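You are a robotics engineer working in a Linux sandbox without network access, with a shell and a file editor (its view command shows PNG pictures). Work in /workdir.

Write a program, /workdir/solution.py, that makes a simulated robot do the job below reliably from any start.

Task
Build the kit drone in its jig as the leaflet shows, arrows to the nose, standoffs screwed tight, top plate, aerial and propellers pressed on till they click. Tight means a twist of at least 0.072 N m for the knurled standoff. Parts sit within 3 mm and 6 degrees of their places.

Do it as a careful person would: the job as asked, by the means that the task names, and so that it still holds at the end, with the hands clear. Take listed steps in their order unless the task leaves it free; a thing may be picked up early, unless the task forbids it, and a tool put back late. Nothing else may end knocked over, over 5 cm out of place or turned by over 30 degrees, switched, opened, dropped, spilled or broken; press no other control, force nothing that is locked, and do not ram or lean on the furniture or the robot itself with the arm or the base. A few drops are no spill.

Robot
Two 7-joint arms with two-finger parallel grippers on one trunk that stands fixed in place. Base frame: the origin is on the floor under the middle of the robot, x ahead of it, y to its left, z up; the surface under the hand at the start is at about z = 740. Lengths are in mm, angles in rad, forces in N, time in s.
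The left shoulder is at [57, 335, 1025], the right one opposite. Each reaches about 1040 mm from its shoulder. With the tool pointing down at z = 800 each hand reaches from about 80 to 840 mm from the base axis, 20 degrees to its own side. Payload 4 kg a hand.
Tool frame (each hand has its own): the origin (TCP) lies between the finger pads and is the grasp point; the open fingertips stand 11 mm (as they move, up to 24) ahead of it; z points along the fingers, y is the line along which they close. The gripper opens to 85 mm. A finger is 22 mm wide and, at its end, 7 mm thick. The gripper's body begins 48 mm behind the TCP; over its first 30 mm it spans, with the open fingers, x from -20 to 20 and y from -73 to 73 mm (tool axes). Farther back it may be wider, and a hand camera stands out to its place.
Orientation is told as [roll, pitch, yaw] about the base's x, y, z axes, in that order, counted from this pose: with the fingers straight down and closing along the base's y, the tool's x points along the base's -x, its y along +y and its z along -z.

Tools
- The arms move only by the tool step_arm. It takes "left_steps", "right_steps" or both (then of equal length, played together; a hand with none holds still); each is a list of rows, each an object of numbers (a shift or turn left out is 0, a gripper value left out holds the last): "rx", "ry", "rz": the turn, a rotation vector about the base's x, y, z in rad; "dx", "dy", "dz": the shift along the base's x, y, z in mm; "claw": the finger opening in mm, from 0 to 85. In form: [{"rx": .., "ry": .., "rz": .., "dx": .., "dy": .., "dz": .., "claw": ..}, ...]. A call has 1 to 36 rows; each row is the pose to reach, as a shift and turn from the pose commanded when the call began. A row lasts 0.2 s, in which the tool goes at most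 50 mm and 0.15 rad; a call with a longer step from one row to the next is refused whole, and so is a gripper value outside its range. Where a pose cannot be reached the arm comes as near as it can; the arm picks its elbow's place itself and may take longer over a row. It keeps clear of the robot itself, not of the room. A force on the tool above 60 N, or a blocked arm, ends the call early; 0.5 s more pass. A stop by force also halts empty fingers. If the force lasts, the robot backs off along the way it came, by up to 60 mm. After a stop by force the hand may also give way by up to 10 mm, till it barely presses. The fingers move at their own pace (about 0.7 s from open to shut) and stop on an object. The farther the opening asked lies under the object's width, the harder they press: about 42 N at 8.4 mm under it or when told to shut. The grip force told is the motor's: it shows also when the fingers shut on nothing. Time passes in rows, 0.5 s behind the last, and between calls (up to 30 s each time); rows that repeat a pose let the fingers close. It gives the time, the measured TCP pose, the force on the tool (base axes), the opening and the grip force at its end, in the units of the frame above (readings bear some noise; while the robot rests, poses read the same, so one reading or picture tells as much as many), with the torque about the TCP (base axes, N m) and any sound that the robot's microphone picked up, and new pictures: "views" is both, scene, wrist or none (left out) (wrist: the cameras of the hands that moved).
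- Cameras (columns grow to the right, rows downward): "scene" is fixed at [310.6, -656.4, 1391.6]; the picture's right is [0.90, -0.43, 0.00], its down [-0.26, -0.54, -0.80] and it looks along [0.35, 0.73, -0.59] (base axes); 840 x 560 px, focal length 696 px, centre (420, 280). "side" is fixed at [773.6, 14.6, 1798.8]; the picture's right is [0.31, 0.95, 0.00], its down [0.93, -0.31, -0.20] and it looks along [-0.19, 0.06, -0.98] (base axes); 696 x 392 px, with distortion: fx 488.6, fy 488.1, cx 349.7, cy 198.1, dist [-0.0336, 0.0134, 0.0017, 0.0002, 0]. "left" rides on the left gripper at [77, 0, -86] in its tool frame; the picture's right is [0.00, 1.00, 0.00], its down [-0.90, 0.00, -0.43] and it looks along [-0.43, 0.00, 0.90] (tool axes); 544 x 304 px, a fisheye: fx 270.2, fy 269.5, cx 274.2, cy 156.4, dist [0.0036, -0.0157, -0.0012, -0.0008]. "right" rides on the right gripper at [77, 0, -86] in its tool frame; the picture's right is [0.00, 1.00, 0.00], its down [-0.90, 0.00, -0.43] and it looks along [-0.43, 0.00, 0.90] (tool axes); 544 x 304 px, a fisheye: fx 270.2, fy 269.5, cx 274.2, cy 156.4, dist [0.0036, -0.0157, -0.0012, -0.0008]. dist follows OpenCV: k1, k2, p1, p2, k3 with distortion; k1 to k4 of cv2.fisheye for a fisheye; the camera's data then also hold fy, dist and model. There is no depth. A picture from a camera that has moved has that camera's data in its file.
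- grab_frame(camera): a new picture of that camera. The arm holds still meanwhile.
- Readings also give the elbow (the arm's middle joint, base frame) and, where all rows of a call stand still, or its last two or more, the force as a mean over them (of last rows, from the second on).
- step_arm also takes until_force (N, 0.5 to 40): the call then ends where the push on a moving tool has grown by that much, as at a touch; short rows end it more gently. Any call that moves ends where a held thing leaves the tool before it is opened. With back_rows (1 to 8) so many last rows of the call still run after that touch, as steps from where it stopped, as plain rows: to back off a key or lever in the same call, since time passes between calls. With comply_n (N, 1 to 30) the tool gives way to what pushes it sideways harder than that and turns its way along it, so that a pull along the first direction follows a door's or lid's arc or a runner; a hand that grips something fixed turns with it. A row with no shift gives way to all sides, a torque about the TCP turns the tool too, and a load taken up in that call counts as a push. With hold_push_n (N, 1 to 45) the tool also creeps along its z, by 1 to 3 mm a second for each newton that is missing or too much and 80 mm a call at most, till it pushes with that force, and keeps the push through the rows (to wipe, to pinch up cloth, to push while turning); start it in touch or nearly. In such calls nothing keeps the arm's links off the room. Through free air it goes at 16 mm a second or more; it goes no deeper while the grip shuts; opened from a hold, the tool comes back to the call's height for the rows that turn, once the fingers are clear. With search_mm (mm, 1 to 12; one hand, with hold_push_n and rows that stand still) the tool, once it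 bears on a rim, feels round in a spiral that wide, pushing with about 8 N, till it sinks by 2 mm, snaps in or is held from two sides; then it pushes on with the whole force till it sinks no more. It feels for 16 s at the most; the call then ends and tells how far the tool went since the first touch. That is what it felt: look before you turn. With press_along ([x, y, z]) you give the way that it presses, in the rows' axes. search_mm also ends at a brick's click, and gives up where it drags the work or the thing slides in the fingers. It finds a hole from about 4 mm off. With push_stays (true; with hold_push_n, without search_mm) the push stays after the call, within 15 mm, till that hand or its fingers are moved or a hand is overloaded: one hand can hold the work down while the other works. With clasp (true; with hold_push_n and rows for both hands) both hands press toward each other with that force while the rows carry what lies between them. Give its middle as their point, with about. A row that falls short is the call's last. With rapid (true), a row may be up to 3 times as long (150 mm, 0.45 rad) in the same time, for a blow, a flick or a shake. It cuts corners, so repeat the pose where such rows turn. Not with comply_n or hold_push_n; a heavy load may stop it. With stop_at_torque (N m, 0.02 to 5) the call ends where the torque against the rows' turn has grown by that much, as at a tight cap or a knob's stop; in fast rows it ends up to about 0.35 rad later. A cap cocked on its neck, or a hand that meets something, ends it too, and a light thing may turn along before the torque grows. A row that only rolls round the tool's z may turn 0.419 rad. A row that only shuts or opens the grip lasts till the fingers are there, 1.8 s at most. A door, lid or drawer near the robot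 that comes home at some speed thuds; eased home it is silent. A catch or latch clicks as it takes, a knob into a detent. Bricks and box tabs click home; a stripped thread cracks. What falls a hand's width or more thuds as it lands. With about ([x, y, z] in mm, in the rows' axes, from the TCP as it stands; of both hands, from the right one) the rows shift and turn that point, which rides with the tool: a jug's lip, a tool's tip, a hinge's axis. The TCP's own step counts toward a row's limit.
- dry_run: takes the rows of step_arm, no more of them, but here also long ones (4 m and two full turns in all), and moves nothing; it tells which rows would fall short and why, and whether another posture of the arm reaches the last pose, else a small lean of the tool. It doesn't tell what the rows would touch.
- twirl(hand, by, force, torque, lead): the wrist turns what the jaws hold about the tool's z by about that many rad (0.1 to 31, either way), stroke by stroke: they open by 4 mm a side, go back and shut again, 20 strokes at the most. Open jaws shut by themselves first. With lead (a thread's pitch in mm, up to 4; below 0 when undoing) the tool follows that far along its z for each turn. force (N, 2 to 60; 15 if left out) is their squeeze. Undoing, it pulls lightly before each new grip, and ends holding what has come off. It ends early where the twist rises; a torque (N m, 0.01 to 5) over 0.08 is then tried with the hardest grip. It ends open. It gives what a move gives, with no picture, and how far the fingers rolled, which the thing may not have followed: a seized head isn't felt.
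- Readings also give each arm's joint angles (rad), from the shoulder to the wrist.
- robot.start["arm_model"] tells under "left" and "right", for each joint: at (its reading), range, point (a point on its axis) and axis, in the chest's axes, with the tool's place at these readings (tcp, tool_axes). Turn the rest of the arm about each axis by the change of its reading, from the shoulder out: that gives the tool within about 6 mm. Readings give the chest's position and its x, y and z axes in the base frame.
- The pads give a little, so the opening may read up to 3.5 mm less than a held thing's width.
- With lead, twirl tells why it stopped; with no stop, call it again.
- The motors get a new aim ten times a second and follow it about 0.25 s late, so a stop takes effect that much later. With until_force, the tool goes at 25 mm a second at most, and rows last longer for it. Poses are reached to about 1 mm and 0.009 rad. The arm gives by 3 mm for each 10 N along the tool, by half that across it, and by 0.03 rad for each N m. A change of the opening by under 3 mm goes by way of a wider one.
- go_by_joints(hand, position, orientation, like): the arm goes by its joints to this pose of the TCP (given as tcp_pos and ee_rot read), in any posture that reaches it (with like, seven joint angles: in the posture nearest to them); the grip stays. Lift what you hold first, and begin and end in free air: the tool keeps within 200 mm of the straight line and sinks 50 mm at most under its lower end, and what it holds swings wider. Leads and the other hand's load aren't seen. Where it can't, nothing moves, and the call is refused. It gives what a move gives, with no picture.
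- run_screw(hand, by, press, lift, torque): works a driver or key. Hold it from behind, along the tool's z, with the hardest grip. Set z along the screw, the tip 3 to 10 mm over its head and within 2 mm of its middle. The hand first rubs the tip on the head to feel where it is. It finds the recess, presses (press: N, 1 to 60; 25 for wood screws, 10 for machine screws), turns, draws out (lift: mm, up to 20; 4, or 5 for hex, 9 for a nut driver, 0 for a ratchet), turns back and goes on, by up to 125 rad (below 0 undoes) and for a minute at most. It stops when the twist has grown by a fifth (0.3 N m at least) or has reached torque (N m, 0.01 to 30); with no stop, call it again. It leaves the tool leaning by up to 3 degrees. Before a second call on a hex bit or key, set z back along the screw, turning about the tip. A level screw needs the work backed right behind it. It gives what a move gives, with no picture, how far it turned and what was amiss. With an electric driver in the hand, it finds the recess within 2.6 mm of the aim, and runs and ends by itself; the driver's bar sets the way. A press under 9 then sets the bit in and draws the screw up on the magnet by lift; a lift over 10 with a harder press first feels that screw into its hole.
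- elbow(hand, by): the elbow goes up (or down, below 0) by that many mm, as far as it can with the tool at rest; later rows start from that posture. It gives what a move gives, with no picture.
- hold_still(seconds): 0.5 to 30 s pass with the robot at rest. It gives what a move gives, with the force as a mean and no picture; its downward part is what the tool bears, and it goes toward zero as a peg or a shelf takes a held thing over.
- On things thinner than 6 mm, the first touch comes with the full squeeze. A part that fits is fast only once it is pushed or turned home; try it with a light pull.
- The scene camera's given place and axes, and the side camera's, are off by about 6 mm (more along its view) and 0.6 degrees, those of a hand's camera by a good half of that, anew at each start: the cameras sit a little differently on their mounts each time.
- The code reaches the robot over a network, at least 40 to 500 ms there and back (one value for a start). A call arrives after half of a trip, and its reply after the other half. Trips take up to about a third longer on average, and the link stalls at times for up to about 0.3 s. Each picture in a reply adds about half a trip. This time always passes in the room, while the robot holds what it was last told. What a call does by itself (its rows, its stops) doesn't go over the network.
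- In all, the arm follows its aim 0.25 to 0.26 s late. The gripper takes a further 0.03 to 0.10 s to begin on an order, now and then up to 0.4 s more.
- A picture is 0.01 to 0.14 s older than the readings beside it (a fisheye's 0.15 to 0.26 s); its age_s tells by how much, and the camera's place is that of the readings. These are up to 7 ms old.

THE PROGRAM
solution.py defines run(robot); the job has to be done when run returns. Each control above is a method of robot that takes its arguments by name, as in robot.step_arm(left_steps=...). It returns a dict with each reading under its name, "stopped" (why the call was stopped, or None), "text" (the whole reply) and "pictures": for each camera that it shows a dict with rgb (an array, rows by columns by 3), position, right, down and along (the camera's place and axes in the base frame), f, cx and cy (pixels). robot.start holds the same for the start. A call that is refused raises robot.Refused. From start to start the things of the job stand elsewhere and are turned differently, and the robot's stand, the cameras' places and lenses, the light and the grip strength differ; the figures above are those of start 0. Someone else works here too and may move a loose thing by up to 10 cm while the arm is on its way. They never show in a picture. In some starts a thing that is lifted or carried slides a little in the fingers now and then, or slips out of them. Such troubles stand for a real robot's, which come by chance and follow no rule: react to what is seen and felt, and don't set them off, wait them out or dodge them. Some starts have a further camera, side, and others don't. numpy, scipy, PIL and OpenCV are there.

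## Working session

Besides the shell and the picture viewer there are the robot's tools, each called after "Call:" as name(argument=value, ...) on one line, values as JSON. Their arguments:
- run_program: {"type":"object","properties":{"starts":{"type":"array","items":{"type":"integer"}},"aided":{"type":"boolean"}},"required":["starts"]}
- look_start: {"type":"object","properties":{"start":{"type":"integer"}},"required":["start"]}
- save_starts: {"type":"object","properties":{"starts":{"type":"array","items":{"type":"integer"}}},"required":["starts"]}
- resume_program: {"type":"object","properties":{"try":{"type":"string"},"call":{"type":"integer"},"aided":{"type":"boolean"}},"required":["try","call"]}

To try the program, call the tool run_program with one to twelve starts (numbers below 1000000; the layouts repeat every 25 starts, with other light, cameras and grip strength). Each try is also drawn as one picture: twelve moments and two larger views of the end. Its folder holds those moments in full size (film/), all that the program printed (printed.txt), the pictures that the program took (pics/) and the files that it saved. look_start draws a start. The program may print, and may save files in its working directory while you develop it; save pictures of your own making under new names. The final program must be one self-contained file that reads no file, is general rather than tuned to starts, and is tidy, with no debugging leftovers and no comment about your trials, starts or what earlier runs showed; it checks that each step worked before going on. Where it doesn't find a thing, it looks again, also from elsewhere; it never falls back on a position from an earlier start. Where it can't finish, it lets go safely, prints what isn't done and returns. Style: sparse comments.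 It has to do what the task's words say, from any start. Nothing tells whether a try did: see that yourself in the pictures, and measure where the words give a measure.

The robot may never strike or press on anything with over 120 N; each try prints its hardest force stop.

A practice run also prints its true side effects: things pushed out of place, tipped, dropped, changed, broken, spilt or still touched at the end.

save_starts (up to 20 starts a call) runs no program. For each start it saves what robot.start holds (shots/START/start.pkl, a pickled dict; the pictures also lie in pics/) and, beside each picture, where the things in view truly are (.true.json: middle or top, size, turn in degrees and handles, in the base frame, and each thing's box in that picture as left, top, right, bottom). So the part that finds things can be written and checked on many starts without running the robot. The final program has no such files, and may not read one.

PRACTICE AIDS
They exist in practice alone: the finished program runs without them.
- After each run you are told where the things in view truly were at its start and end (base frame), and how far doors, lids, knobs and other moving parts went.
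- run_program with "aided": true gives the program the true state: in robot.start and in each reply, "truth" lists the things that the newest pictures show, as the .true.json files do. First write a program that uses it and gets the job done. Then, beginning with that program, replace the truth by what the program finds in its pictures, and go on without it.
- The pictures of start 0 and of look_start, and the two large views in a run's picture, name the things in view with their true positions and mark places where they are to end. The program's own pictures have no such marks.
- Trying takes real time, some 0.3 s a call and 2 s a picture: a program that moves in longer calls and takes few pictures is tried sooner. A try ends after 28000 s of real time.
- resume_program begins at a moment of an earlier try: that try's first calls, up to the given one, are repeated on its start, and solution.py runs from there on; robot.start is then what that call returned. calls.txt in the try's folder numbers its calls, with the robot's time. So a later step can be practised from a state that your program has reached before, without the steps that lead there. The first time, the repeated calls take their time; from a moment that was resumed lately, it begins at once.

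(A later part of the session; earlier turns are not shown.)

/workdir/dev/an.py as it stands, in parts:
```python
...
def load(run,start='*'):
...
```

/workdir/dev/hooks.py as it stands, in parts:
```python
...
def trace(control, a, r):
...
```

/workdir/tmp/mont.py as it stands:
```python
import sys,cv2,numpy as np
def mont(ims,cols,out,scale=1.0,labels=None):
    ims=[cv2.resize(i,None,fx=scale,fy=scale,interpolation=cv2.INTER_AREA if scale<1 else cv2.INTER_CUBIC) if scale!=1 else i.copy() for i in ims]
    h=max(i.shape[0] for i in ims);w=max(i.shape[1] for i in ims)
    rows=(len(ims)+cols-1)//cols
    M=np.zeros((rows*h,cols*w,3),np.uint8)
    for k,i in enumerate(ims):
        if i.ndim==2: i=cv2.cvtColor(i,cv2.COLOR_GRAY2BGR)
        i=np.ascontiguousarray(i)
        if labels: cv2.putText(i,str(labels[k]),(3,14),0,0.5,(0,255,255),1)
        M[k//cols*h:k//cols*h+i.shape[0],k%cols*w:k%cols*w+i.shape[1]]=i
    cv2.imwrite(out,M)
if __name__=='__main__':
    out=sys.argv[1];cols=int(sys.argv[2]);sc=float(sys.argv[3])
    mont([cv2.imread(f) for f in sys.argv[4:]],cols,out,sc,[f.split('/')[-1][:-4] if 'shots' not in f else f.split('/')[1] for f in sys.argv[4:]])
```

```bash
cd /workdir; cat src/d_view.py src/f_find.py
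```

```text
# ---------------------------------------------------------------- pictures

MOUNT = pose((76.85, 0, -86.05), turn((-0.3486, -0.3486, 1.5414)))
MAT_COLOUR = np.array([0.93, 1.075, 1.0], np.float32)
HUES = {YELLOW: (51, 9, 0.46), BLUE: (220, 16, 0.31), ORANGE: (24, 12, 0.46), PURPLE: (273, 24, 0.24),
        RED: (359, 11, 0.36), GREEN: (136, 22, 0.22), GOLD: (42, 15, 0.3)}
SHADE = np.array([3, 1, 2, 1, 3.5, 6, 5, 5, 4, 5, 3, 4, 2.5, 3, 3, 0])


def likeness(rgb):
    """How well each pixel (colour-balanced, the mat being 1 bright) agrees with each paint, 0 to 1."""
    rgb = rgb + np.float32(0.02)
    hue, sat, value = np.moveaxis(cv2.cvtColor(rgb, cv2.COLOR_RGB2HSV), -1, 0)
    red, green, blue = np.moveaxis(rgb, -1, 0) / value

    def tint(middle, width):
        return ramp(abs((hue - middle + 180) % 360 - 180), 1.5 * width, 0.7 * width)

    like = np.full((HAND + 1,) + hue.shape, 0.5, np.float32)
    for paint, (middle, width, least) in HUES.items():
        least = least * (1 - 0.17 * ramp(value, 1, 1.5)) if paint == ORANGE else least
        like[paint] = tint(middle, width) * ramp(sat, 0.75 * least, 1.2 * least)
    like[MAT] = ramp(green - (red + blue) / 2, 0.04, 0.075) * ramp(green - red, 0.03, 0.08) * ramp(sat, 0.3, 0.22)
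    like[WOOD] = tint(46, 17) * ramp(sat, 0.07, 0.15) * ramp(sat, 0.65, 0.52)
    like[STEEL] = plain = ramp(sat, 0.32, 0.2) * (1 - like[MAT]) * (1 - like[WOOD])
    like[WHITE] = plain * ramp(value, 0.35, 0.8)
    like[BLACK] = like[HAND] = np.maximum(plain * ramp(value, 1.0, 0.6), ramp(value, 0.33, 0.22))
    like[CARBON] = np.maximum(plain * ramp(value, 1.8, 1.2), like[BLACK])
    return like


class Camera:
    """What is learnt of a hand camera: its seat on the tool, the bias of its readings and its colour cast."""

    def __init__(self):
        self.mount, self.bias, self.mat = MOUNT, np.zeros(6), []

    def balance(self, rgb):
        few = np.ascontiguousarray(rgb[::4, ::4])
        hue, sat, value = np.moveaxis(cv2.cvtColor(few, cv2.COLOR_RGB2HSV), -1, 0)
        mat = few[(hue > 45) & (hue < 102) & (sat > 15) & (sat < 110) & (value > 50) & (value < 250)]
        if len(mat) > 800:
            self.mat.append(np.median(mat, 0))
        self.gain = (MAT_COLOUR / np.median(self.mat or [135 * MAT_COLOUR], 0)).astype(np.float32)


class View:
    """One picture of a hand camera."""

    def __init__(self, picture, camera, opening):
        self.camera, self.opening = camera, opening
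        axes = np.column_stack([picture[k] for k in ("right", "down", "along")])
        self.reading = pose(picture["position"], turn(rotvec(axes))) @ inverse(MOUNT)
        self.focal = np.array([picture["f"], picture["fy"]])
        self.centre = np.array([picture["cx"], picture["cy"]])
        self.lens = np.r_[np.asarray(picture["dist"])[::-1], 1]
        self.rgb = np.ascontiguousarray(picture["rgb"])
        self.size = np.array(self.rgb.shape[1::-1])
        camera.balance(self.rgb)

    @property
    def tool(self):
        return nudged(self.reading, self.camera.bias)

    @property
    def pose(self):
        return self.tool @ self.camera.mount

    @property
    def eye(self):
        return self.pose[:3, 3]

    def project(self, points):
        q = apply(inverse(self.pose), points)
        r = norm(q[..., :2]) + 1e-9
        angle = np.minimum(np.arctan2(r, q[..., 2]), 1.4)
        return q[..., :2] * (angle * np.polyval(self.lens, angle ** 2) / r)[..., None] * self.focal + self.centre

    def rays(self, pixels):
        m = (pixels - self.centre) / self.focal
        angle = r = norm(m) + 1e-9
        for _ in range(5):
            angle = r / np.polyval(self.lens, np.minimum(angle, 1.4) ** 2)
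        local = np.concatenate([m * (np.sin(angle) / r)[..., None], np.cos(angle)[..., None]], -1)
        return local @ self.pose[:3, :3].T

    def shows(self, pixels, margin=2):
        inside = ((pixels > margin) & (pixels < self.size - 1 - margin)).all(-1)
        return inside & (norm(pixels - self.centre) < 272 - margin)

    def colours(self, pixels, how=cv2.INTER_LINEAR):
        rgb = cv2.remap(self.rgb, pixels.astype(np.float32), None, how, borderMode=cv2.BORDER_REPLICATE)
        return np.minimum(rgb * self.camera.gain, (np.float32(510) - rgb.min(-1, keepdims=True)) * self.camera.gain.min())

    def fingers(self):
        return finger_shape(round(self.opening)), self.tool

    def cover(self, things, paints, margin):
        """A mask of the pixels on the solids that bear one of the paints."""
        mask = np.zeros(self.rgb.shape[:2], np.uint8)
        for shape, T in things:
            for corners, paint in shape.solids:
                if paint in paints:
                    outline = cv2.convexHull(self.project(apply(T, corners)).round().astype(np.int32))
                    cv2.fillConvexPoly(mask, outline, 1)
        return cv2.dilate(mask, None, iterations=margin) > 0

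    def clear(self):
        pixels = np.indices(self.size).T
        return self.shows(pixels, 1) & ~self.cover([self.fingers()], [HAND], 7)

    def like(self):
        return (likeness(self.colours(np.indices(self.size).T)) * self.clear * 255).astype(np.uint8)

    def cells(self, points):
        """Row and column of the pixels that show the points."""
        pixels = self.project(points).round().astype(int).clip(0, self.size - 1)
        return pixels[..., 1], pixels[..., 0]


@functools.lru_cache(None)
def finger_shape(opening):
    return Shape(finger_solids(opening), 10)


# ---------------------------------------------------------------- fitting models to pictures

def visible_edges(view, shape, T, others=()):
    """Edge points of the shape that show in a view: place, pixel, normal, length and paint on both sides."""
    eye = view.eye
    facing = np.einsum("nkj,nj->nk", shape.edge_faces, apply(inverse(T), eye) - shape.edge_at) > 0
    index = np.flatnonzero((facing[:, 0] != facing[:, 1]) | (facing[:, 0] & shape.crease))
    at = apply(T, shape.edge_at[index])
    pixel = view.project(at)
    keep = view.shows(pixel, 3)
    index, at, pixel = index[keep], at[keep], pixel[keep]
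    along = (view.project(at + shape.edge_span[index] @ T[:3, :3].T * 0.1) - pixel) * 10
    normal = unit(along) @ [[0, 1], [-1, 0]]
    things = [(shape, T), view.fingers(), *others]
    keep = cast_all(things, eye, unit(at - eye))[0] > norm(at - eye) - 0.3
    index, at, pixel, along, normal = index[keep], at[keep], pixel[keep], along[keep], normal[keep]
    rays = view.rays(np.r_[pixel - 0.3 * normal, pixel + 0.3 * normal])
    depth, paint, face, _ = (v.reshape((2, len(at)) + v.shape[1:]) for v in cast_all(things, eye, rays))
    joined = (paint[0] == paint[1]) & (depth < norm(at - eye) + 3).all(0)
    keep = ~(joined & ((face[0] * face[1]).sum(1) > 0.75)) & (paint != ANY).any(0)
    weight = np.minimum(norm(along), 3) / 3 * np.where(paint[0] == paint[1], 0.4, 1)
    view.index = index[keep]  # DEV
    return at[keep], pixel[keep], normal[keep], weight[keep], paint[:, keep]


class Edges:
    """The picture's edges found across each visible model edge, up to reach pixels away."""

    def __init__(self, view, shape, T, others, reach):
        at, pixel, normal, self.weight, paint = visible_edges(view, shape, T, others)
        self.at = at
        self.pixel, self.normal, self.index = pixel, normal, view.index  # DEV
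        self.slope = np.stack([((view.project(at + 0.05 * a) - pixel) * normal).sum(1) * 20 for a in (X, Y, Z)], 1)
        self.found, self.strength = np.zeros((2, len(at), 4))
        if not len(at):
            return
        steps = np.arange(-reach - 2, reach + 2.1, 0.5)
        line = pixel[:, None] + normal[:, None] * steps[:, None]
        along = (normal @ [[0, 1], [-1, 0]])[:, None]
        colour = sum(view.colours(line + k * along, cv2.INTER_CUBIC) for k in (-1, 0, 1)) / 3
        linear = colour.clip(0) ** 1.5
        change = norm(linear[:, 4:-2] - linear[:, 2:-4])
        before, after = colour[:, 1:-7], colour[:, 7:-1]
        a, b, c = change[:, :-2], change[:, 1:-1], change[:, 2:]
        place = steps[4:-4] + 0.25 * (c - a) / np.maximum(2 * b - a - c, 1e-6)
        contrast = norm(colour[:, 5:-3] - colour[:, 3:-5]) / (norm(colour[:, 4:-4]) + 0.3)
        like, rows = likeness(colour), np.arange(len(at))
        one, two = like[paint[0], rows], like[paint[1], rows]
        fits = one[:, 1:-7] - one[:, 7:-1] + two[:, 7:-1] - two[:, 1:-7]
        vivid = (paint >= YELLOW) & (paint < HAND)
        fits += vivid[0, :, None] * (one[:, 1:-7] - 0.5) + vivid[1, :, None] * (two[:, 7:-1] - 0.5)
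        lighter = np.clip((SHADE[paint[1]] - SHADE[paint[0]]) / 4, -0.5, 0.5)
        fits += lighter[:, None] * np.sign((after - before).sum(-1))
        strength = ((b > a) & (b >= c)) * ramp(contrast, 0.015, 0.11) * (0.1 + 0.9 * ramp(fits, -0.8, 0.5))
        best = np.argsort(-strength * (1 + 0.2 * contrast), 1)[:, :4]
        self.strength = np.take_along_axis(strength, best, 1)
        self.found = np.where(self.strength > 0, np.take_along_axis(place, best, 1), 0)

    def jacobian(self, about):
        return np.c_[self.slope, np.cross(self.at - about, self.slope)]


def settle(edges, J, prior, pull, widths):
    """The step that lays model edges on picture edges, by soft assignment in narrowing windows."""
    found, strength, weight = (np.concatenate([getattr(e, k) for e in edges]) for k in ("found", "strength", "weight"))
    step = np.zeros(J.shape[1])
    for width in widths:
        for _ in range(3):
            vote = strength * np.exp(-0.5 * ((found - (J @ step)[:, None]) / width) ** 2)
            total = vote.sum(1)
            aim = (vote * found).sum(1) / (total + 1e-9)
            w = weight * total / (total + 0.25) / width ** 2
            H = J.T @ (J * w[:, None]) + prior
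            step = np.linalg.solve(H, J.T @ (w * aim) + prior @ pull)
    vote = strength * np.exp(-0.5 * ((found - (J @ step)[:, None]) / 0.7) ** 2)
    return step, (weight * vote.max(1)).sum() / (weight.sum() + 3)


RESTING = (20, 20, 0.05, 1e-3, 1e-3, 0.5)
LEVEL = (5, 5, 3, 1e-3, 1e-3, 0.2)
LOOSE = (5, 5, 5, 0.2, 0.2, 0.2)


def fit(views, shape, T, spread=RESTING, others=(), reaches=(6, 3, 2), axes=np.eye(3)):
    """Refines a pose; spread is how far it may be off along and about the axes. Gives pose and support."""
    frame = np.kron(np.eye(2), axes)
    prior, guess, support = frame @ np.diag(np.array(spread, float) ** -2) @ frame.T, T, 0.0
    for reach in reaches:
        edges = [Edges(view, shape, T, others, reach) for view in views]
        J = np.concatenate([e.jacobian(T[:3, 3]) for e in edges])
        step, support = settle(edges, J, prior, offset(T, guess), (reach / 2, reach / 3, reach / 4))
        T = nudged(T, step)
    return T, support


def calibrate(cameras, views, shape, T):
    """Fits a fixed thing's pose and the cameras' mounts and biases together. Gives pose and support."""
    each = np.repeat([4, 0.008, 0.5, 0.001], 3).tolist()
    prior, guess = np.diag(np.r_[20, 20, 2, 1e-4, 1e-4, 0.2, each * len(cameras)] ** -2.0), T
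    for reach in (22, 14, 8, 4, 2, 2):
        edges, rows = [Edges(view, shape, T, (), reach) for view in views], []
        for e, view in zip(edges, views):
            own = np.c_[e.jacobian(view.eye) @ np.kron(np.eye(2), view.tool[:3, :3]), e.jacobian(view.tool[:3, 3])]
            rows.append(np.c_[e.jacobian(T[:3, 3]), np.kron([view.camera is c for c in cameras], -own)])
        pull = np.concatenate([offset(T, guess)] + [np.r_[offset(c.mount, MOUNT), -c.bias] for c in cameras])
        step, support = settle(edges, np.concatenate(rows), 8 * prior, pull, (reach / 2, reach / 3, reach / 4))
        T = nudged(T, step[:6])
        for camera, change in zip(cameras, step[6:].reshape(-1, 12)):
            camera.mount, camera.bias = nudged(camera.mount, change[:6]), camera.bias + change[6:]
    return T, support


# ---------------------------------------------------------------- finding things

TABLE, CELL = 740, 5
LIKELY, SURE = 0.45, 0.62
GRID = np.moveaxis(np.mgrid[220:980:CELL, -640:640:CELL, 0:1][..., 0], 0, -1).astype(float)
LEVELS = np.array([0, 7, 14, 22, 30, 40, 55, 70, 90, 115, 145, 180, 220, 270])


def disc(radius):
    return cv2.getStructuringElement(cv2.MORPH_ELLIPSE, (int(radius / CELL) * 2 + 1,) * 2)


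def share_seen(views, paint, height):
    """For each cell of the table, how much it looks like the paint, trusting steep views most."""
    total, weights = 0, 1e-3
    for view in views:
        cells = view.cells(GRID + Z * height)
        weight = view.clear[cells] * unit(GRID + Z * height - view.eye)[..., 2] ** 8
        total, weights = total + weight * view.like[paint][cells] / 255, weights + weight
    return total / weights


def find_board(views, shape):
    """The pose of a wooden board on the mat, or None."""
    low, high = shape.corners.min(0), shape.corners.max(0)
    bare = (1 - share_seen(views, MAT, TABLE - low[2])).astype(np.float32)
    around_it, guesses = np.moveaxis(np.mgrid[-34:35, -34:35], 0, -1) * CELL, []
    for yaw in np.arange(36) * np.pi / 36:
        outside = (abs(around_it @ turn(Z * yaw)[:2, :2]) - high[:2]).max(-1)
        inner, rim = outside < 0, (outside > 0) & (outside < 18)
        edge = inner & (outside > -18)
        score = cv2.filter2D(bare, -1, (inner / inner.sum() + edge / edge.sum()) / 2 - rim / rim.sum())
        guesses.append((score.max(), GRID.reshape(-1, 3)[score.argmax()], yaw))
    score, at, yaw = max(guesses, key=lambda guess: guess[0])
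    if score < 0.6:
        return None
    views, ways = sorted(views, key=lambda view: norm(view.project(at + Z * TABLE) - view.centre))[:3], []
    for T in (flat(*at[:2], TABLE - low[2], yaw + a) for a in (0, np.pi)):
        fits = [fit([view], shape, T, (9, 9, 9, 1e-3, 1e-3, 0.1), reaches=(14, 8, 4, 2)) for view in views]
        marks = [view.like[RED][view.cells(apply(F, corners.mean(0)))] / 255
                 for corners, paint in shape.solids if paint == RED for view, (F, _) in zip(views, fits)]
        middle = nudged(T, np.median([offset(T, F) for F, _ in fits], 0) * [1, 1, 1, 0, 0, 1])
        ways.append((sum(support for _, support in fits) + sum(marks), middle))
    return max(ways, key=lambda way: way[0])[1]


class Table:
    """What stands on the mat: each cell's greatest possible height, given where the mat was seen."""

    def __init__(self, views, height, boards):
        self.height, self.level = height, np.full(GRID.shape[:2], len(LEVELS) - 1)
        for shape, T in boards:
            self.forget(shape, T)
        self.boards = self.level == 0
        for view in views:
            self.carve(view)
        self.clutter = cv2.morphologyEx((self.level > 0).astype(np.uint8), cv2.MORPH_OPEN, disc(38)) > 0

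    def cells(self, points):
        index = ((points - GRID[0, 0])[..., :2] / CELL).round().astype(int).clip(0, np.array(self.level.shape) - 1)
        return index[..., 0], index[..., 1]

    def carve(self, view):
        mat = cv2.erode(cv2.blur(view.like[MAT], (3, 3)), None) > 170
        for k, z in enumerate(LEVELS):
            standing = np.nonzero(self.level > k)
            points = GRID[standing] + Z * (self.height + z)
            free = mat[view.cells(points)] & (unit(view.eye - points)[:, 2] > 0.5)
            self.level[standing[0][free], standing[1][free]] = k

    def forget(self, shape, T):
        """Takes a thing whose shape is known out of the map."""
        mask = np.zeros(self.level.shape, np.uint8)
        mask[self.cells(apply(T, shape.cloud))] = 1
        self.level[cv2.dilate(mask, disc(10)) > 0] = 0

    def cloud(self):
        solid = np.arange(1, len(LEVELS)) <= ndimage.grey_opening(self.level, (2, 2))[..., None]
        i, j, k = np.nonzero(solid & ~ndimage.binary_erosion(solid, border_value=1))
        return GRID[i, j] + np.outer(self.height + LEVELS[k + 1], Z)


class Search:
    """Looks for one kind of part in some views, passing over the things that are known already."""

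    def __init__(self, kind, views, known, table):
        self.kind, self.views, self.known, self.table = kind, views, known, table
        paints = (CARBON, STEEL, WHITE) if kind.key == WHITE else (kind.key,)
        self.key = {view: view.like[kind.key] * ~view.cover(known, paints, 3) for view in views}

    def agreement(self, views, poses):
        """For poses that are turned much alike: how well the views' colours agree with the part's."""
        total, seen, shape = 0, 0.1, self.kind.shape
        for view in views:
            toward = unit(apply(inverse(poses[0]), view.eye) - shape.middle)
            points, paints, weights = shape.portrait(*np.round(toward * 5).astype(int))
            cells = view.cells(points @ poses[:, :3, :3].transpose(0, 2, 1) + poses[:, None, :3, 3])
            like = np.where(paints == self.kind.key, self.key[view][cells], view.like[(paints, *cells)])
            total, seen = total + like @ weights / 255, seen + view.clear[cells] @ weights.clip(0)
        return total / np.maximum(seen, 0.9)

    def seeds(self):
        """Patches of the telltale paint, the best seen first: view and ray."""
        seeds = []
        for view in self.views:
            count, labels, stats, middles = cv2.connectedComponentsWithStats(
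                cv2.morphologyEx((self.key[view] > 130).astype(np.uint8), cv2.MORPH_OPEN, np.ones((2, 2))))
            rays = view.rays(middles)
            for k in np.flatnonzero((stats[:, 4] > 14) & (rays[:, 2] < -0.6) & (np.arange(count) > 0)):
                distance = (self.table.height + 10 - view.eye[2]) / rays[k, 2]
                area = stats[k, 4] * (distance / view.focal[0]) ** 2
                if 25 < area < 2500 and not self.table.clutter[self.table.cells(view.eye + rays[k] * distance)]:
                    strength = self.key[view][labels == k].mean()
                    seeds.append((np.sqrt(min(area, 600)) * strength ** 2 / distance, view, rays[k]))
        return [seed[1:] for seed in sorted(seeds, key=lambda seed: -seed[0])]

    def guesses(self, view, ray):
        """The best ways to lay the part under a seed, from that one view."""
        kind, found = self.kind, []
        for rest in kind.rests:
            span = kind.spin if abs(rest[2, 2]) > 0.99 else 2 * np.pi
            floor, ring = self.table.height + 8 - (kind.shape.corners @ rest[2]).min(), []
            for yaw in np.arange(0, span + 1e-3, np.pi / (24 if kind.shape.radius > 30 else 8)):
                R = turn(Z * yaw) @ rest
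                points, paints, weights = kind.shape.portrait(*np.round(-ray @ R * 5).astype(int))
                marks = points[(paints == kind.key) & (weights > 0)]
                if len(marks):
                    marks = np.r_[[marks.mean(0)], marks[:30]] @ R.T
                    poses = np.tile(pose(rot=R), (len(marks), 1, 1))
                    poses[:, :3, 3] = view.eye + np.outer((floor + marks[:, 2] - view.eye[2]) / ray[2], ray) - marks
                    scores = self.agreement([view], poses)
                    ring.append((scores.max(), yaw, poses[scores.argmax()]))
            kept = []
            for score, yaw, T in sorted(ring, key=lambda entry: -entry[0]):
                if len(kept) < 4 and all(0.9 < abs(yaw - other) < span - 0.9 for other in kept):
                    kept.append(yaw)
                    found.append((score + 0.05 * (rest is kind.rests[0]), T))
        return [T for _, T in sorted(found, key=lambda entry: -entry[0])[:10]]

    def polish(self, T, views, ray):
        """Improves a guess by random shifts and turns: across, lengthwise, and with more views along the ray."""
        rng, shape = np.random.default_rng(0), self.kind.shape
        turning = 2 / shape.radius if self.kind.spin or T[2, 2] < 0.9 else 0
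        for across, along, deep in ((2.5, 0, 0), (1, 0, 0), (0.4, 0.3, 0), (1.5, 0.1, 0), (0, 0, 14),
                                    (1.5, 0, 4), (0.4, 0.25, 1), (0.7, 0, 2), (0.4, 0, 1)):
            dice = rng.normal(size=(5, 70)) * (np.arange(70) > 0)
            poses = np.tile(T, (70, 1, 1))
            poses[:, :3, :3] = Rotation.from_rotvec(np.outer(dice[4] * across * turning, Z)).as_matrix() @ T[:3, :3]
            poses[:, :3, 3] = (apply(T, shape.middle) - poses[:, :3, :3] @ shape.middle
                               + dice[:4].T @ [X * across, Y * across, T[:3, 0] * along * shape.radius, ray * deep])
            sunk = poses[:, 2, 3] + (shape.corners @ T[2, :3]).min() < self.table.height - 3
            scores = self.agreement(views if deep else views[:1], poses) - sunk
            T = poses[scores.argmax()]
        return scores.max(), T

    def showing(self, point):
        views = [view for view in self.views if view.clear[view.cells(point)]]
        return sorted(views, key=lambda view: norm(view.eye - point))

    def measure(self, T, views):
        """Fits the part's edges, lying as it is guessed to or, if that is clearly better, tilted."""
        others = [(shape, P) for shape, P in self.known
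                  if norm(apply(P, shape.cloud) - T[:3, 3]).min() < self.kind.shape.radius + 25]
        T, support = fit(views, self.kind.shape, T, LEVEL, others, (5, 3, 2))
        tilted, better = fit(views, self.kind.shape, T, LOOSE, others, (4, 2))
        if better > support + 0.07 or T[2, 2] < 0.9:
            T, support = tilted, better - 0.02
        return (self.agreement(views, T[None])[0] + support) / 2 + self.favour(T), T

    def favour(self, T):
        return 0.05 * (T[2, 2] > 0.9 and self.kind.spin != np.pi)

    def run(self, count, near=None):
        """The best few finds as (score, pose); given a place, only those about there."""
        finds, tried, shape = [], [], self.kind.shape
        for view, ray in self.seeds():
            point = view.eye + ray * (self.table.height + 10 - view.eye[2]) / ray[2]
            if (near is not None and norm(np.cross(near - view.eye, ray)) > shape.radius + 10
                    or sum(norm(point - other) < 15 for other in tried) > 1
                    or any(norm(np.cross(apply(T, shape.cloud) - view.eye, ray)).min() < 6
                           for score, T in finds if score > SURE)):
                continue
            tried.append(point)
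            views = [view] + [other for other in self.showing(point) if other is not view][:2]
            options = [self.polish(T, views, ray) for T in self.guesses(view, ray)]
            options = sorted(((score + self.favour(T), T) for score, T in options), key=lambda entry: -entry[0])
            options = [self.measure(T, views) for score, T in options[:6] if score > max(options[0][0] - 0.15, 0.3)]
            finds += sorted(options, key=lambda entry: -entry[0])[:1]
            self.options = options  # DEV
            if sum(score > SURE for score, _ in finds) >= count or len(tried) > 30:
                break
        distinct = []
        for score, T in sorted(finds, key=lambda entry: -entry[0]):
            if all(norm(apply(T, shape.middle) - apply(P, shape.middle)) > 0.25 * shape.radius + 5 for _, P in distinct):
                distinct.append((score, T))
        return distinct[:count]
```

```bash
cd /workdir; cat src/g_bench.py dev/hooks.py dev/mk.sh dev/an.py
```

```text
# ---------------------------------------------------------------- the workbench as it is known

SURVEY = ((360, 120), (360, 370), (560, 420), (760, 420), (770, 270), (760, 110), (560, 150))


class Part:
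    def __init__(self, kind, T):
        self.kind, self.pose, self.fitted, self.tried = kind, T, False, []

    @property
    def middle(self):
        return apply(self.pose, self.kind.shape.middle)

    @property
    def upright(self):
        return self.pose[2, 2] > 0.995


class Bench:
    """Keeps track of where things are, and moves the hands among them."""

    def __init__(self, robot):
        self.link = Link(robot)
        self.hands = [Hand(self.link, name) for name in HANDS]
        self.boards, self.parts, self.table, self.rough = [], [], None, np.zeros((0, 3))
        self.floor = TABLE

    def things(self, but=None):
        held = [hand.load.part for hand in self.hands if hand.load]
        return self.boards + [(p.kind.shape, p.pose) for p in self.parts if p is not but and p not in held]

    def cloud(self, but=None):
        return np.concatenate([np.zeros((0, 3))] + [apply(T, shape.cloud) for shape, T in self.things(but)])

    def other(self, hand):
        return self.hands[hand is self.hands[0]]

    def park(self, hand):
        if not hand.parked:
            self.travel(hand, aim(hand.park[:3, 3], lean_and_yaw(hand.rolled(hand.park, hand.roll))[1]))

    def travel(self, hand, goal, claw=None):
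        """Goes up, across and down, as low as is safe, drawing back first if something tall is in the way."""
        boxes = hand_boxes(0, max(hand.opening, claw or 0))
        if hand.load:
            corners = apply(hand.load.held, hand.load.part.kind.shape.corners)
            boxes = np.r_[boxes, [[corners.min(0), corners.max(0)]]]
        points = np.r_[self.cloud(), self.rough]
        points, routes = points[points[:, 2] > self.floor + 25], []
        for height, back in itertools.product((50, 75, 100, 130), (0, 120, 240)):
            ends = [raised(T, max(0, self.floor + height - apply(T, box_corners(boxes))[:, 2].min()))
                    for T in (hand.order, goal)]
            line = max(T[0, 3] for T in ends) - back
            route = [ends[0], *(pose(X * min(0, max(line, 450) - T[0, 3])) @ T for T in ends), ends[1]]
            way = hand.path(*route, stride=25)[len(hand.path(ends[0], stride=25)) - 1:]
            room = min(gap(boxes, T, points) for T in way)
            routes.append((min(room, 15) - height / 50 - back / 100, route))
            if room > 15:
                break
        reply = hand.move(*max(routes, key=lambda route: route[0])[1], goal, claw=claw, stride=30 if hand.load else 45)
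        if reply["stopped"]:
            raise Setback(f"the {hand.name} hand was stopped: {reply['stopped']}")

    def look_at(self, hand, point, earlier=(), distance=80, roll=None):
        """A picture of a point, from another side than the earlier views."""
        self.park(self.other(hand))
        points, boxes, options = np.r_[self.cloud(), self.rough], hand_boxes(85, 85), []
        points = points[points[:, 2] > self.floor + 25]
        for lean, turned in itertools.product((0, 0.3, 0.55), np.arange(0.5, 6, 0.4)):
            T = aim(point, 0, unit(np.cross(Z, hand.shoulder - point)) * lean)
            T = hand.eased(hand.rolled(T, turned) @ pose(Z * -distance), point)
            sight = unit(apply(T, MOUNT[:3, 3]) - point)
            fresh = min([norm(sight - unit(view.eye - point)) for view in earlier], default=1)
            cost = (min(hand.strain(T), 9) + lean + 0.25 * abs(turned - (hand.roll if roll is None else roll))
                    + 3 * ramp(fresh, 0.55, 0) + 2 * ramp(sight[2], 0.85, 0.5) + 4 * ramp(gap(boxes, T, points), 18, -20))
            options.append((cost, T))
        self.travel(hand, min(options, key=lambda option: option[0])[1], None if hand.load else 85)
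        return hand.look()

    def look_twice(self, hand, point, distance=80, roll=None):
        first = self.look_at(hand, point, (), distance, None if roll is None else roll + np.copysign(1.3, hand.roll - roll))
        return [first, self.look_at(hand, point, [first], distance, roll)]

    def nearest_hand(self, point):
        return min(self.hands, key=lambda hand: norm(hand.shoulder - point) + 60 * hand.parked)

    def overview(self, shift):
        views = []
        for hand in self.hands:
            self.park(self.other(hand))
            for x, y in SURVEY:
                point = np.array([x, (y + shift) * hand.side, self.floor])
                self.travel(hand, hand.eased(aim(point + Z * 165, 0), point), 85)
                views.append(hand.look())
        return views

    def set_up(self):
        """Finds the jig, calibrates both cameras on it, and finds the parts."""
        views, jig = [], None
        for shift in (0, -60):
            if jig is None:
                views += self.overview(shift)
                jig = find_board(views, JIG)
        if jig is None:
            raise Setback("the jig was not found")
        self.boards, middle = [(JIG, jig)], jig[:3, 3]
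        for hand in self.hands[::-1]:
            self.park(self.other(hand))
            for k, distance in enumerate((150, 70, 100, 70, 150, 70, 150)):
                T = aim(middle, 0, unit(np.cross(Z, hand.shoulder - middle)) * 0.5 * (1 - k % 2))
                self.travel(hand, hand.eased(hand.rolled(T, 0.7 + 0.81 * k) @ pose((-25, 0, -distance)), middle))
                views.append(hand.look())
        self.jig, support = calibrate([hand.camera for hand in self.hands], views, JIG, jig)
        note("jig", show(self.jig), support)  # DEV
        if support < 0.4:
            raise Setback("the cameras could not be calibrated on the jig")
        self.boards, self.floor = [(JIG, self.jig)], self.jig[2, 3] - JIG_HEIGHT
        for hand in self.hands:
            hand.order = nudged(hand.order, hand.camera.bias)
        tray = find_board(views, TRAY)
        if tray is not None:
            views += self.look_twice(self.nearest_hand(tray[:3, 3]), tray[:3, 3], 130)
            tray[2, 3] = self.floor - TRAY.corners[:, 2].min()
            self.boards.append((TRAY, fit(views[-2:], TRAY, tray)[0]))
        self.take_stock(views)

    def take_stock(self, views):
        """Maps the table anew and finds all the parts that are still loose."""
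        self.table = Table(views, self.floor, self.boards)
        self.parts = [part for part in self.parts if part.fitted]
        for kind, count in KIT.items():
            count -= sum(part.kind is kind for part in self.parts)
            for score, T in Search(kind, views, self.things(), self.table).run(count) if count else ():
                note("stock", kind.name, f"{score:.2f}", show(T))  # DEV
                if score > LIKELY:
                    self.parts.append(Part(kind, T))
        for shape, T in self.things():
            self.table.forget(shape, T)
        self.rough = self.table.cloud()

    def rest(self, part, views):
        """Lets a measured part stand exactly on the surface that it is on."""
        shape, T = part.kind.shape, part.pose
        if not part.kind.spin and T[2, 2] < 0.995:
            T = T @ flat(0, 0, 0, np.arctan2(T[2, 1], T[2, 0]))
        if abs(T[2, 2]) > 0.995:
            T = nudged(T, np.r_[0, 0, 0, swing(T[:3, 2], Z * np.sign(T[2, 2]))])
            low, middle = apply(T, shape.corners)[:, 2].min(), apply(T, shape.middle)
            depth = cast_all(self.boards, middle + (3.5, 0, 60), -Z[None])[0][0]
            drop = max(self.floor, middle[2] + 60 - depth) - low
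            spread = RESTING if abs(drop) < 1.8 else LEVEL
            T = fit(views, shape, raised(T, drop * (spread is RESTING)), spread, self.beside(part), (3, 2))[0]
        part.pose = T

    def beside(self, part):
        return [(shape, T) for shape, T in self.things(part)
                if norm(apply(T, shape.cloud) - part.middle).min() < part.kind.shape.radius + 25]

    def spot(self, part, views, near):
        search = Search(part.kind, views, self.things(part), self.table)
        finds = search.run(1, part.middle if near else None) + ([search.measure(part.pose, views)] if near else [])
        score, T = max(finds, key=lambda find: find[0], default=(0, part.pose))
        note("spot", part.kind.name, near, f"{score:.2f}", show(T), offset(part.pose, T)[:3])  # DEV
        if score > LIKELY:
            part.pose = T
        return score

    def locate(self, part, hand, roll=None):
        """Measures a part from close by; if it has gone, looks round for it. Gives the views."""
        views = self.look_twice(hand, part.middle, roll=roll)
        score = self.spot(part, views, True)
        if score < SURE:
            views.append(self.look_at(hand, part.middle, views))
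            score = self.spot(part, views, True)
        if score < LIKELY:
            if self.spot(part, self.look_twice(hand, part.middle, 170), False) < LIKELY:
                self.parts.remove(part)
            raise Setback(f"the {part.kind.name} was not where it had been")
        self.rest(part, views)
        for view in views:
            self.table.carve(view)
        self.table.forget(part.kind.shape, part.pose)
        self.rough = self.table.cloud()
        return views

    def free_spots(self, part, count=3):
        """Places on the bare mat, near the part and in easy reach, that have room for it and the fingers."""
        taken = (self.table.level > 0) | self.table.boards
        taken[self.table.cells(self.cloud(part))] = True
        room = ndimage.distance_transform_edt(~taken) * CELL - part.kind.shape.radius
        far = np.max([norm(GRID[..., :2] - hand.shoulder[:2]) for hand in self.hands], 0)
        cost = (np.maximum(45 - room, 0) ** 2 / 100 + np.maximum(far - 690, 0) / 20
                + np.maximum(360 - GRID[..., 0], 0) / 50 + norm(GRID[..., :2] - part.middle[:2]) / 500)
        spots = []
        for _ in range(count):
            spots.append(GRID.reshape(-1, 3)[cost.argmin()] + Z * self.floor)
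            cost[norm(GRID[..., :2] - spots[-1][:2]) < 80] = np.inf
        return spots


# ---- DEV hooks
import pickle, time, os
np.set_printoptions(suppress=True, precision=2, linewidth=170)
DEV = dict(n=0, t=0, pics=0, log=open('trace.txt', 'w', buffering=1), t0=time.time())
def trace(control, a, r):
    DEV['n'] += 1
    DEV['t'] = r.get('t', DEV['t'])
    h = a.get('hand') or a.get('camera') or ('left' if 'left_steps' in a else 'right')
    std = ('t:', 'left_', 'right_', 'chest', 'left joints', 'right joints', 'taken')
    extra = ' | '.join(l for l in r['text'].split('\n') if not l.startswith(std))
    rows = a.get(h + '_steps', [])
    s = f"{DEV['n']} t={DEV['t']} {control} {h} n={len(rows)} { {k: v for k, v in a.items() if not k.endswith('steps') and k not in ('hand', 'camera')} }"
    if rows: s += f" d={np.array([rows[-1].get(k, 0) for k in ('dx', 'dy', 'dz')])} claw={rows[0].get('claw')}"
    if h + '_tcp_pos' in r: s += f" p={r[h + '_tcp_pos']} r={r[h + '_ee_rot']} F={r[h + '_contact_force']} M={r[h + '_torque']} o={r[h + '_opening']} g={r[h + '_gripper_force']}" + (f" q={r[h + '_joint angles']}" if len(rows) > 4 else '')
    DEV['last'] = s + ' ' + extra
    print(DEV['last'], file=DEV['log'])
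def keep(view, picture, hand):
    view.n = DEV['n']
    p = dict(picture, hand=hand.name, n=DEV['n'], opening=hand.opening, truth=hand.link.state.get('truth'), cal=(hand.camera.mount, hand.camera.bias), tag=DEV.get('tag'))
    p['rgb'] = cv2.imencode('.png', p['rgb'])[1]
    with open('views.pkl', 'ab') as f: pickle.dump(p, f)
def note(*a):
    print('#', *a, file=DEV['log'])
def show(T):
    return f"{T[:3, 3]} yaw={np.degrees(heading(T)):.1f} tilt={np.degrees(np.arccos(np.clip(T[2, 2], -1, 1))):.1f}"
DEG = np.array([1, 1, 1, 57.3, 57.3, 57.3])
def _held(*a):
    with open('held.pkl', 'ab') as f: pickle.dump(a, f)
DEV['held'] = _held
RESTORE = None
def checkpoint(b, k):
    note('CHECKPOINT', k, 'call', DEV['n'], 't', DEV['t'])
    pickle.dump(dict(jig=b.jig, floor=b.floor, boards=[T for _, T in b.boards], table=b.table.__dict__,
                     parts=[(p.kind.name, p.pose, p.fitted) for p in b.parts], state={k: v for k, v in b.link.state.items() if k != 'pictures'},
                     hands=[(h.camera.__dict__, h.biases, h.order, h.doubt) for h in b.hands]), open(f'cp{k}.pkl', 'wb'))
def restore(b):
    if not RESTORE: return False
    d = pickle.load(open(RESTORE, 'rb'))
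    b.jig, b.floor, b.boards = d['jig'], d['floor'], list(zip((JIG, TRAY), d['boards']))
    b.table = Table.__new__(Table); b.table.__dict__.update(d['table']); b.rough = b.table.cloud()
    for n, T, f in d['parts']:
        b.parts.append(Part(next(k for k in KIT if k.name == n), T)); b.parts[-1].fitted = f
    for h, (c, bi, o, do) in zip(b.hands, d['hands']):
        h.camera.__dict__.update(c); h.biases = bi; h.order, h.doubt = (o, do) if h.near(o, 3, .03) else (h.tool, 1.0)
    return True
_link = Link.__init__
def _init(self, robot):
    _link(self, robot)
    if RESTORE: self.state = {**pickle.load(open(RESTORE, 'rb'))['state'], **self.state}
Link.__init__ = _init
#!/bin/bash
# dev build: mk.sh [checkpoint file] [extra file]
cd /workdir; cat src/*.py dev/hooks.py > solution.py
[ -n "$1" ] && echo "RESTORE = '/workdir/runs/$1'" >> solution.py
[ -n "$2" ] && cat $2 >> solution.py
python3 -c "import ast;ast.parse(open('solution.py').read())"; python3 -m pyflakes solution.py 2>/dev/null | head
import pickle,sys,time,glob,os
os.chdir('/workdir');sys.path.insert(0,'/workdir/tmp')
from mont import mont
for f in sorted(glob.glob('src/*.py')): exec(compile(open(f).read(),f,'exec'))
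np.set_printoptions(suppress=True,precision=2,linewidth=170)
rad=np.radians;DEG=np.array([1,1,1,57.3,57.3,57.3])
def note(*a): print('#',*a)
def show(T): return f"{T[:3, 3]} yaw={np.degrees(heading(T)):.1f} tilt={np.degrees(np.arccos(np.clip(T[2, 2], -1, 1))):.1f}"
def load(run,start='*'):
    V={};cams={h:Camera() for h in HANDS}
    with open(glob.glob(f'/workdir/runs/{run:03d}_start{start}/views.pkl')[0],'rb') as f:
        while True:
            try: p=pickle.load(f)
            except EOFError: break
            p['rgb']=cv2.imdecode(p['rgb'],1);c=cams[p['hand']];c.mount,c.bias=p.get('cal',(c.mount,c.bias))
            v=View(p,c,p['opening']);v.hand=p['hand'];v.p=p;v.n=p['n'];V[v.n]=v
    return V
def draw(v,shape,T,others=(),size=380,pad=12,gam=.75):
    e=Edges(v,shape,T,others,2)
    uv=v.project(apply(T,shape.corners)).clip(-20,v.size+20);lo=uv.min(0)-pad;hi=uv.max(0)+pad;s=size/(hi-lo).max();lo=(lo+hi)/2-size/s/2
    im=cv2.warpAffine(v.rgb[...,::-1],np.array([[s,0,-lo[0]*s],[0,s,-lo[1]*s]]),(size,size),flags=cv2.INTER_CUBIC)
    im=(255*(im/255.)**gam).astype(np.uint8)
    ok=(e.strength*np.exp(-.5*(e.found/.7)**2)).max(1) if len(e.at) else []
    for p,o in zip(e.pixel,ok): cv2.circle(im,tuple(((p-lo)*s*8).astype(int)),6,(0,255,0) if o>.3 else (255,0,255),-1,cv2.LINE_AA,3)
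    cv2.putText(im,str(v.n),(3,14),0,.5,(0,255,255))
    return im
def raw(V,ns,cols=3,out='tmp/a.png',sc=1): mont([V[n].rgb[...,::-1] for n in ns],cols,out,sc,ns)
S17=(102,103,105,109,110,114,115,116,117,122,123,124)
def truths(V):
    TR={}
    for v in V:
        for t in v.p['truth'] or []:
            if not any(n==t['name'] and norm(np.array(c)-t['centre'])<3 for n,c in TR): TR[(t['name'],tuple(t['centre']))]=t
    return TR
def truejig(V): return [flat(c[0]-160,c[1]+235,750,np.pi) for n,c in truths(V) if 'aerial' in n][0]
def truepose(t):
    n=t['name'];c=np.array(t['centre']);z=t['foot_top_z'][0];y=rad(t['yaw'])
    if 'arm' in n: return flat(*c[:2],z,y)@pose(X*-41)
    if 'prop' in n: return pose(c,turn(Z*y)@turn(X*rad(t['tilt'])))@pose(Z*-5)
    return flat(*c[:2],z,y-np.pi/2)@pose(X*{'bottom plate':3,'top plate':-8,'flight camera':-4}.get(n,0))
_SH={}
def trueshapes(n):
    if not _SH: _SH.update({'bottom plate':[Shape(bottom_solids())],'motor arm':[Shape(arm_solids(c)) for c in(BLUE,ORANGE)],'motor board':[Shape(board_solids(GREEN))],'flight controller':[Shape(board_solids(RED))],'flight camera':[Shape(camera_solids())],'knurled standoff':[Shape(standoff_solids())],'top plate':[Shape(top_solids())],'plug-in aerial':[Shape(aerial_solids())],'push-on propeller':[Shape(propeller_solids(c)) for c in(BLUE,ORANGE)]})
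    return _SH[n]

def cams(V): return [next(v.camera for v in V if v.hand==h) for h in HANDS]
def load17(s):
    V=list(load(17,s).values());M=pickle.load(open('tmp/mounts17.pkl','rb'))[s]
    for c,(m,b) in zip(cams(V),M[0]): c.mount,c.bias=m,b
    return V,M[1]
def helds(run,start):
    H={}
    with open(glob.glob(f'/workdir/runs/{run:03d}_start{start}/held.pkl')[0],'rb') as f:
        while True:
            try: n,k,h=pickle.load(f)
            except EOFError: return H
            H[n]=(next(x for x in KIT if x.name==k),h)
```

```bash
cd /workdir; for k in 107 110 113 116 117; do echo "== $k"; tail -n 7 runs/021_start$k/trace.txt | cut -c1-330; grep -i refus runs/021_start$k/printed.txt | tail -1 | cut -c1-300; done
```

```text
== 107
# spot blue arm True 0.81 [455.11 186.76 740.83] yaw=-67.1 tilt=0.0 [-0.06 -0.2   0.43]
# plan blue arm right 0.32 0.00 w=12
288 t=567.6 step_arm right n=9 {} d=[-56.09 182.99 -67.36] claw=26.0 p=[531.4, -44.3, 883.2] r=[0.012, -0.002, 0.061] F=[-0.6, -0.9, -0.2] M=[0.01, 0.01, 0.0] o=26.4 g=0.1 q=[3.056, -1.253, 1.546, 1.395, 1.26, 1.635, 1.876] right hand out of reach, approached as far as the arm can: row 1 (row 1: joint 1 at its end (1 is at the s
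289 t=568.8 hold_still right n=0 {'seconds': 0.5} p=[531.4, -44.3, 883.3] r=[0.012, -0.002, 0.061] F=[-0.7, -1.2, -0.3] M=[0.02, -0.02, -0.01] o=26.4 g=0.1 
290 t=568.8 grab_frame right n=0 {} 
# hover blue arm 0.77 [ 0.19 -0.03  0.   -0.01 -0.    0.03]
291 t=570.0 step_arm right n=36 {'until_force': 4} d=[-44.49 146.   -92.73] claw=None p=[532.0, -43.3, 882.2] r=[0.012, -0.002, 0.044] F=[0.7, 0.9, 0.2] M=[0.05, 0.01, -0.01] o=26.4 g=0.1 q=[3.06, -1.253, 1.55, 1.393, 1.26, 1.634, 1.861] right hand out of reach, approached as far as the arm can: row 1 (row 1: joint 1 at its end 
Refused: row 1 steps farther than a row can; nothing moved
== 110
# spot orange arm True 0.76 [493.17 164.64 740.05] yaw=-54.9 tilt=0.0 [-0.61 -0.01 -0.24]
# plan orange arm right 0.13 0.00 w=12
177 t=360.8 step_arm right n=5 {} d=[-16.   165.39 -26.23] claw=26.0 p=[537.4, -42.6, 841.1] r=[-0.009, -0.003, 2.766] F=[-0.7, -0.5, -0.6] M=[-0.01, 0.02, -0.02] o=25.6 g=0.1 q=[3.06, -1.323, 1.576, 1.412, 1.323, 1.595, -1.71] right hand out of reach, approached as far as the arm can: row 1 (row 1: joint 1 at its end (1 is at t
178 t=362.1 hold_still right n=0 {'seconds': 0.5} p=[537.4, -42.6, 841.3] r=[-0.009, -0.003, 2.766] F=[-0.3, -0.7, -0.5] M=[0.01, -0.03, 0.03] o=25.6 g=0.0 
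179 t=362.1 grab_frame right n=0 {} 
# hover orange arm 0.70 [ 0.17 -0.08 -0.   -0.02 -0.01 -0.06]
180 t=363.3 step_arm right n=36 {'until_force': 4} d=[-15.3  159.09 -72.84] claw=None p=[538.5, -42.4, 841.3] r=[-0.009, -0.003, 2.758] F=[-0.1, 0.0, -0.4] M=[0.02, 0.01, 0.0] o=25.6 g=0.1 q=[3.061, -1.323, 1.578, 1.408, 1.323, 1.595, -1.716] right hand out of reach, approached as far as the arm can: row 1 (row 1: joint 1 at its
Refused: row 1 steps farther than a row can; nothing moved
== 113
# plan blue propeller left 3.17 2.61 w=0
732 t=1398.1 step_arm right n=8 {} d=[ -55.54 -294.28  129.39] claw=None p=[299.3, -468.0, 959.7] r=[-0.004, 0.0, 2.356] F=[-0.3, 0.1, 0.4] M=[0.0, -0.02, 0.0] o=85.1 g=0.1 q=[-0.059, 0.026, 0.487, 2.142, -0.017, 0.976, -0.227] 
733 t=1403.3 step_arm left n=17 {} d=[  37.89 -666.95 -141.42] claw=23.0 p=[334.8, -197.6, 819.4] r=[-0.004, 0.3, -2.269] F=[-0.3, -0.3, 0.1] M=[0.01, 0.03, 0.0] o=23.0 g=0.1 q=[-1.864, -1.005, -2.922, 1.023, -3.054, -1.262, 1.091] 
734 t=1404.3 hold_still right n=0 {'seconds': 0.5} p=[299.6, -467.5, 959.5] r=[-0.002, 0.002, 2.36] F=[-0.1, -0.1, -0.8] M=[0.01, -0.02, -0.01] o=85.1 g=0.0 
735 t=1404.3 grab_frame left n=0 {} 
# hover blue propeller 0.76 [ 0.13  0.34 -0.   -0.01 -0.   -0.07]
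736 t=1411.2 step_arm left n=36 {'until_force': 4} d=[  0.32   1.54 -40.65] claw=None p=[337.3, -193.4, 785.4] r=[-0.249, -0.16, 1.897] F=[-0.2, -0.1, 0.8] M=[-0.01, -0.02, -0.03] o=23.0 g=0.0 q=[-1.861, -1.042, -2.901, 1.063, -3.081, -1.183, -3.049] left hand out of reach, approached as far as the arm can: row 31 (row 31: joint
Refused: row 1 steps farther than a row can; nothing moved
== 116
# spot orange arm True 0.83 [504.63 228.75 739.58] yaw=-110.2 tilt=0.0 [ 0.27  0.62 -0.21]
# plan orange arm right 0.16 0.00 w=12
255 t=520.0 step_arm right n=13 {} d=[-52.43 226.   -68.54] claw=26.0 p=[542.1, -47.0, 885.0] r=[0.003, -0.003, -0.174] F=[-0.4, 0.1, -0.2] M=[0.0, 0.02, 0.02] o=25.7 g=0.0 q=[3.063, -1.237, 1.576, 1.356, 1.248, 1.63, 1.681] right hand out of reach, approached as far as the arm can: row 1 (row 1: joint 1 at its end (1 is at the 
256 t=521.2 hold_still right n=0 {'seconds': 0.5} p=[542.1, -47.0, 885.2] r=[0.003, -0.005, -0.174] F=[0.4, 0.3, -1.4] M=[0.0, 0.0, -0.01] o=25.7 g=0.2 
257 t=521.2 grab_frame right n=0 {} 
# hover orange arm 0.81 [ 0.17 -0.13 -0.   -0.   -0.   -0.06]
258 t=522.5 step_arm right n=36 {'until_force': 4} d=[-36.36 153.06 -80.32] claw=None p=[542.0, -47.0, 884.5] r=[0.005, -0.003, -0.189] F=[-0.2, 0.6, -0.1] M=[0.0, 0.02, 0.05] o=25.7 g=0.1 q=[3.063, -1.237, 1.578, 1.358, 1.246, 1.628, 1.665] right hand out of reach, approached as far as the arm can: row 1 (row 1: joint 1 at its 
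Refused: row 1 steps farther than a row can; nothing moved
== 117
# spot orange arm True 0.77 [558.85 201.67 741.28] yaw=-10.2 tilt=0.0 [-0.87 -0.81  1.35]
# plan orange arm right 0.97 0.54 w=12
269 t=478.6 step_arm right n=6 {} d=[ 31.68 231.84 -63.  ] claw=26.0 p=[571.3, -41.6, 882.1] r=[0.038, -0.038, 0.045] F=[0.3, 0.1, 1.1] M=[0.03, 0.02, 0.01] o=25.5 g=0.1 q=[3.061, -1.215, 1.648, 1.3, 1.227, 1.543, 1.976] right hand out of reach, approached as far as the arm can: row 1 (row 1: joint 1 at its end (1 is at the shou
270 t=479.7 hold_still right n=0 {'seconds': 0.5} p=[571.1, -41.5, 882.2] r=[0.038, -0.038, 0.045] F=[-0.9, 0.5, -0.1] M=[-0.03, 0.03, 0.02] o=25.5 g=0.1 
271 t=479.7 grab_frame right n=0 {} 
# hover orange arm 0.74 [ 0.1  -0.02  0.01 -0.   -0.01  0.06]
272 t=480.6 step_arm right n=36 {'until_force': 4} d=[ 21.05 160.42 -77.91] claw=None p=[571.8, -40.8, 881.1] r=[0.045, -0.045, 0.045] F=[0.3, -0.4, 0.1] M=[0.01, -0.02, -0.01] o=25.5 g=0.2 q=[3.058, -1.215, 1.646, 1.309, 1.232, 1.532, 1.972] right hand out of reach, approached as far as the arm can: row 1 (row 1: joint 1 at its
Refused: row 1 steps farther than a row can; nothing moved
```

```bash
cd /workdir; cat > tmp/q.py <<'E'
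import re,glob,sys,numpy as np,pickle
np.set_printoptions(suppress=True,precision=2,linewidth=170)
for f in sorted(glob.glob('runs/021_start*/trace.txt')):
    last={}
    print(f)
    for l in open(f):
        m=re.search(r'^(\d+) t=\S+ step_arm (\w+).* p=(\[.*?\]) r=(\[.*?\]).* q=(\[.*?\])',l)
        if not m: continue
        h=m[2];p,r,q=[np.array(eval(m[i])) for i in (3,4,5)]
        if h in last and ((last[h][2][1]>0)!=(q[1]>0) or (last[h][2][5]>0)!=(q[5]>0)):
            print('  ',m[1],h,last[h][0].round(),last[h][2],'->',p.round(),q)
        last[h]=(p,r,q)
s=pickle.load(open(glob.glob('shots/*/start.pkl')[0],'rb'))
for h in ('left','right'):
    m=s['arm_model'][h]
    print({k:v for k,v in m.items() if k!='joints'} if isinstance(m,dict) else '')
    for j in (m['joints'] if 'joints' in m else []): print(j)
E
python3 tmp/q.py | cut -c1-220 | awk 'NR<45 || /range|tcp/'
```

```text
runs/021_start102/trace.txt
runs/021_start106/trace.txt
runs/021_start107/trace.txt
   25 right [ 300. -469.  961.] [ 0.9   0.21  1.67  2.15 -0.25  1.03 -2.53] -> [ 345. -209.  918.] [ 2.46 -0.72  1.53  2.15  0.8   1.18  0.17]
runs/021_start108/trace.txt
runs/021_start110/trace.txt
   25 right [ 302. -470.  962.] [ 0.82  0.41  1.78  2.14 -0.45  1.13 -2.4 ] -> [ 343. -208.  917.] [ 2.47 -0.74  1.51  2.15  0.81  1.19  0.12]
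runs/021_start111/trace.txt
runs/021_start112/trace.txt
runs/021_start113/trace.txt
   558 left [492. -30. 809.] [ 1.6   0.98  0.89  1.98 -0.2   0.02 -0.95] -> [492. -30. 787.] [ 1.6   1.03  0.86  1.98 -0.23 -0.03 -0.96]
   733 left [297. 471. 960.] [-1.34  0.09 -0.84  2.11 -3.06 -0.98  2.1 ] -> [ 335. -198.  819.] [-1.86 -1.   -2.92  1.02 -3.05 -1.26  1.09]
runs/021_start114/trace.txt
runs/021_start116/trace.txt
   25 right [ 301. -470.  959.] [ 0.87  0.21  1.63  2.15 -0.24  1.02 -2.7 ] -> [ 343. -214.  920.] [ 2.44 -0.73  1.5   2.16  0.8   1.19  0.03]
runs/021_start117/trace.txt
runs/021_start118/trace.txt
{'at': [0.58887, 0.70407, -0.01815, 0.76096, 0.01169, 1.67639, 2.54015], 'range': [[-3.05433, 3.05433], [-2.19911, 2.19911], [-3.05433, 3.05433], [0.03491, 2.53073], [-3.05433, 3.05433], [-2.04204, 2.04204], [-3.05433, 3
{'at': [0.48381, 0.36163, 0.95435, 1.4755, -0.29496, 1.45473, -2.66774], 'range': [[-3.05433, 3.05433], [-2.19911, 2.19911], [-3.05433, 3.05433], [0.03491, 2.53073], [-3.05433, 3.05433], [-2.04204, 2.04204], [-3.05433, 3
```

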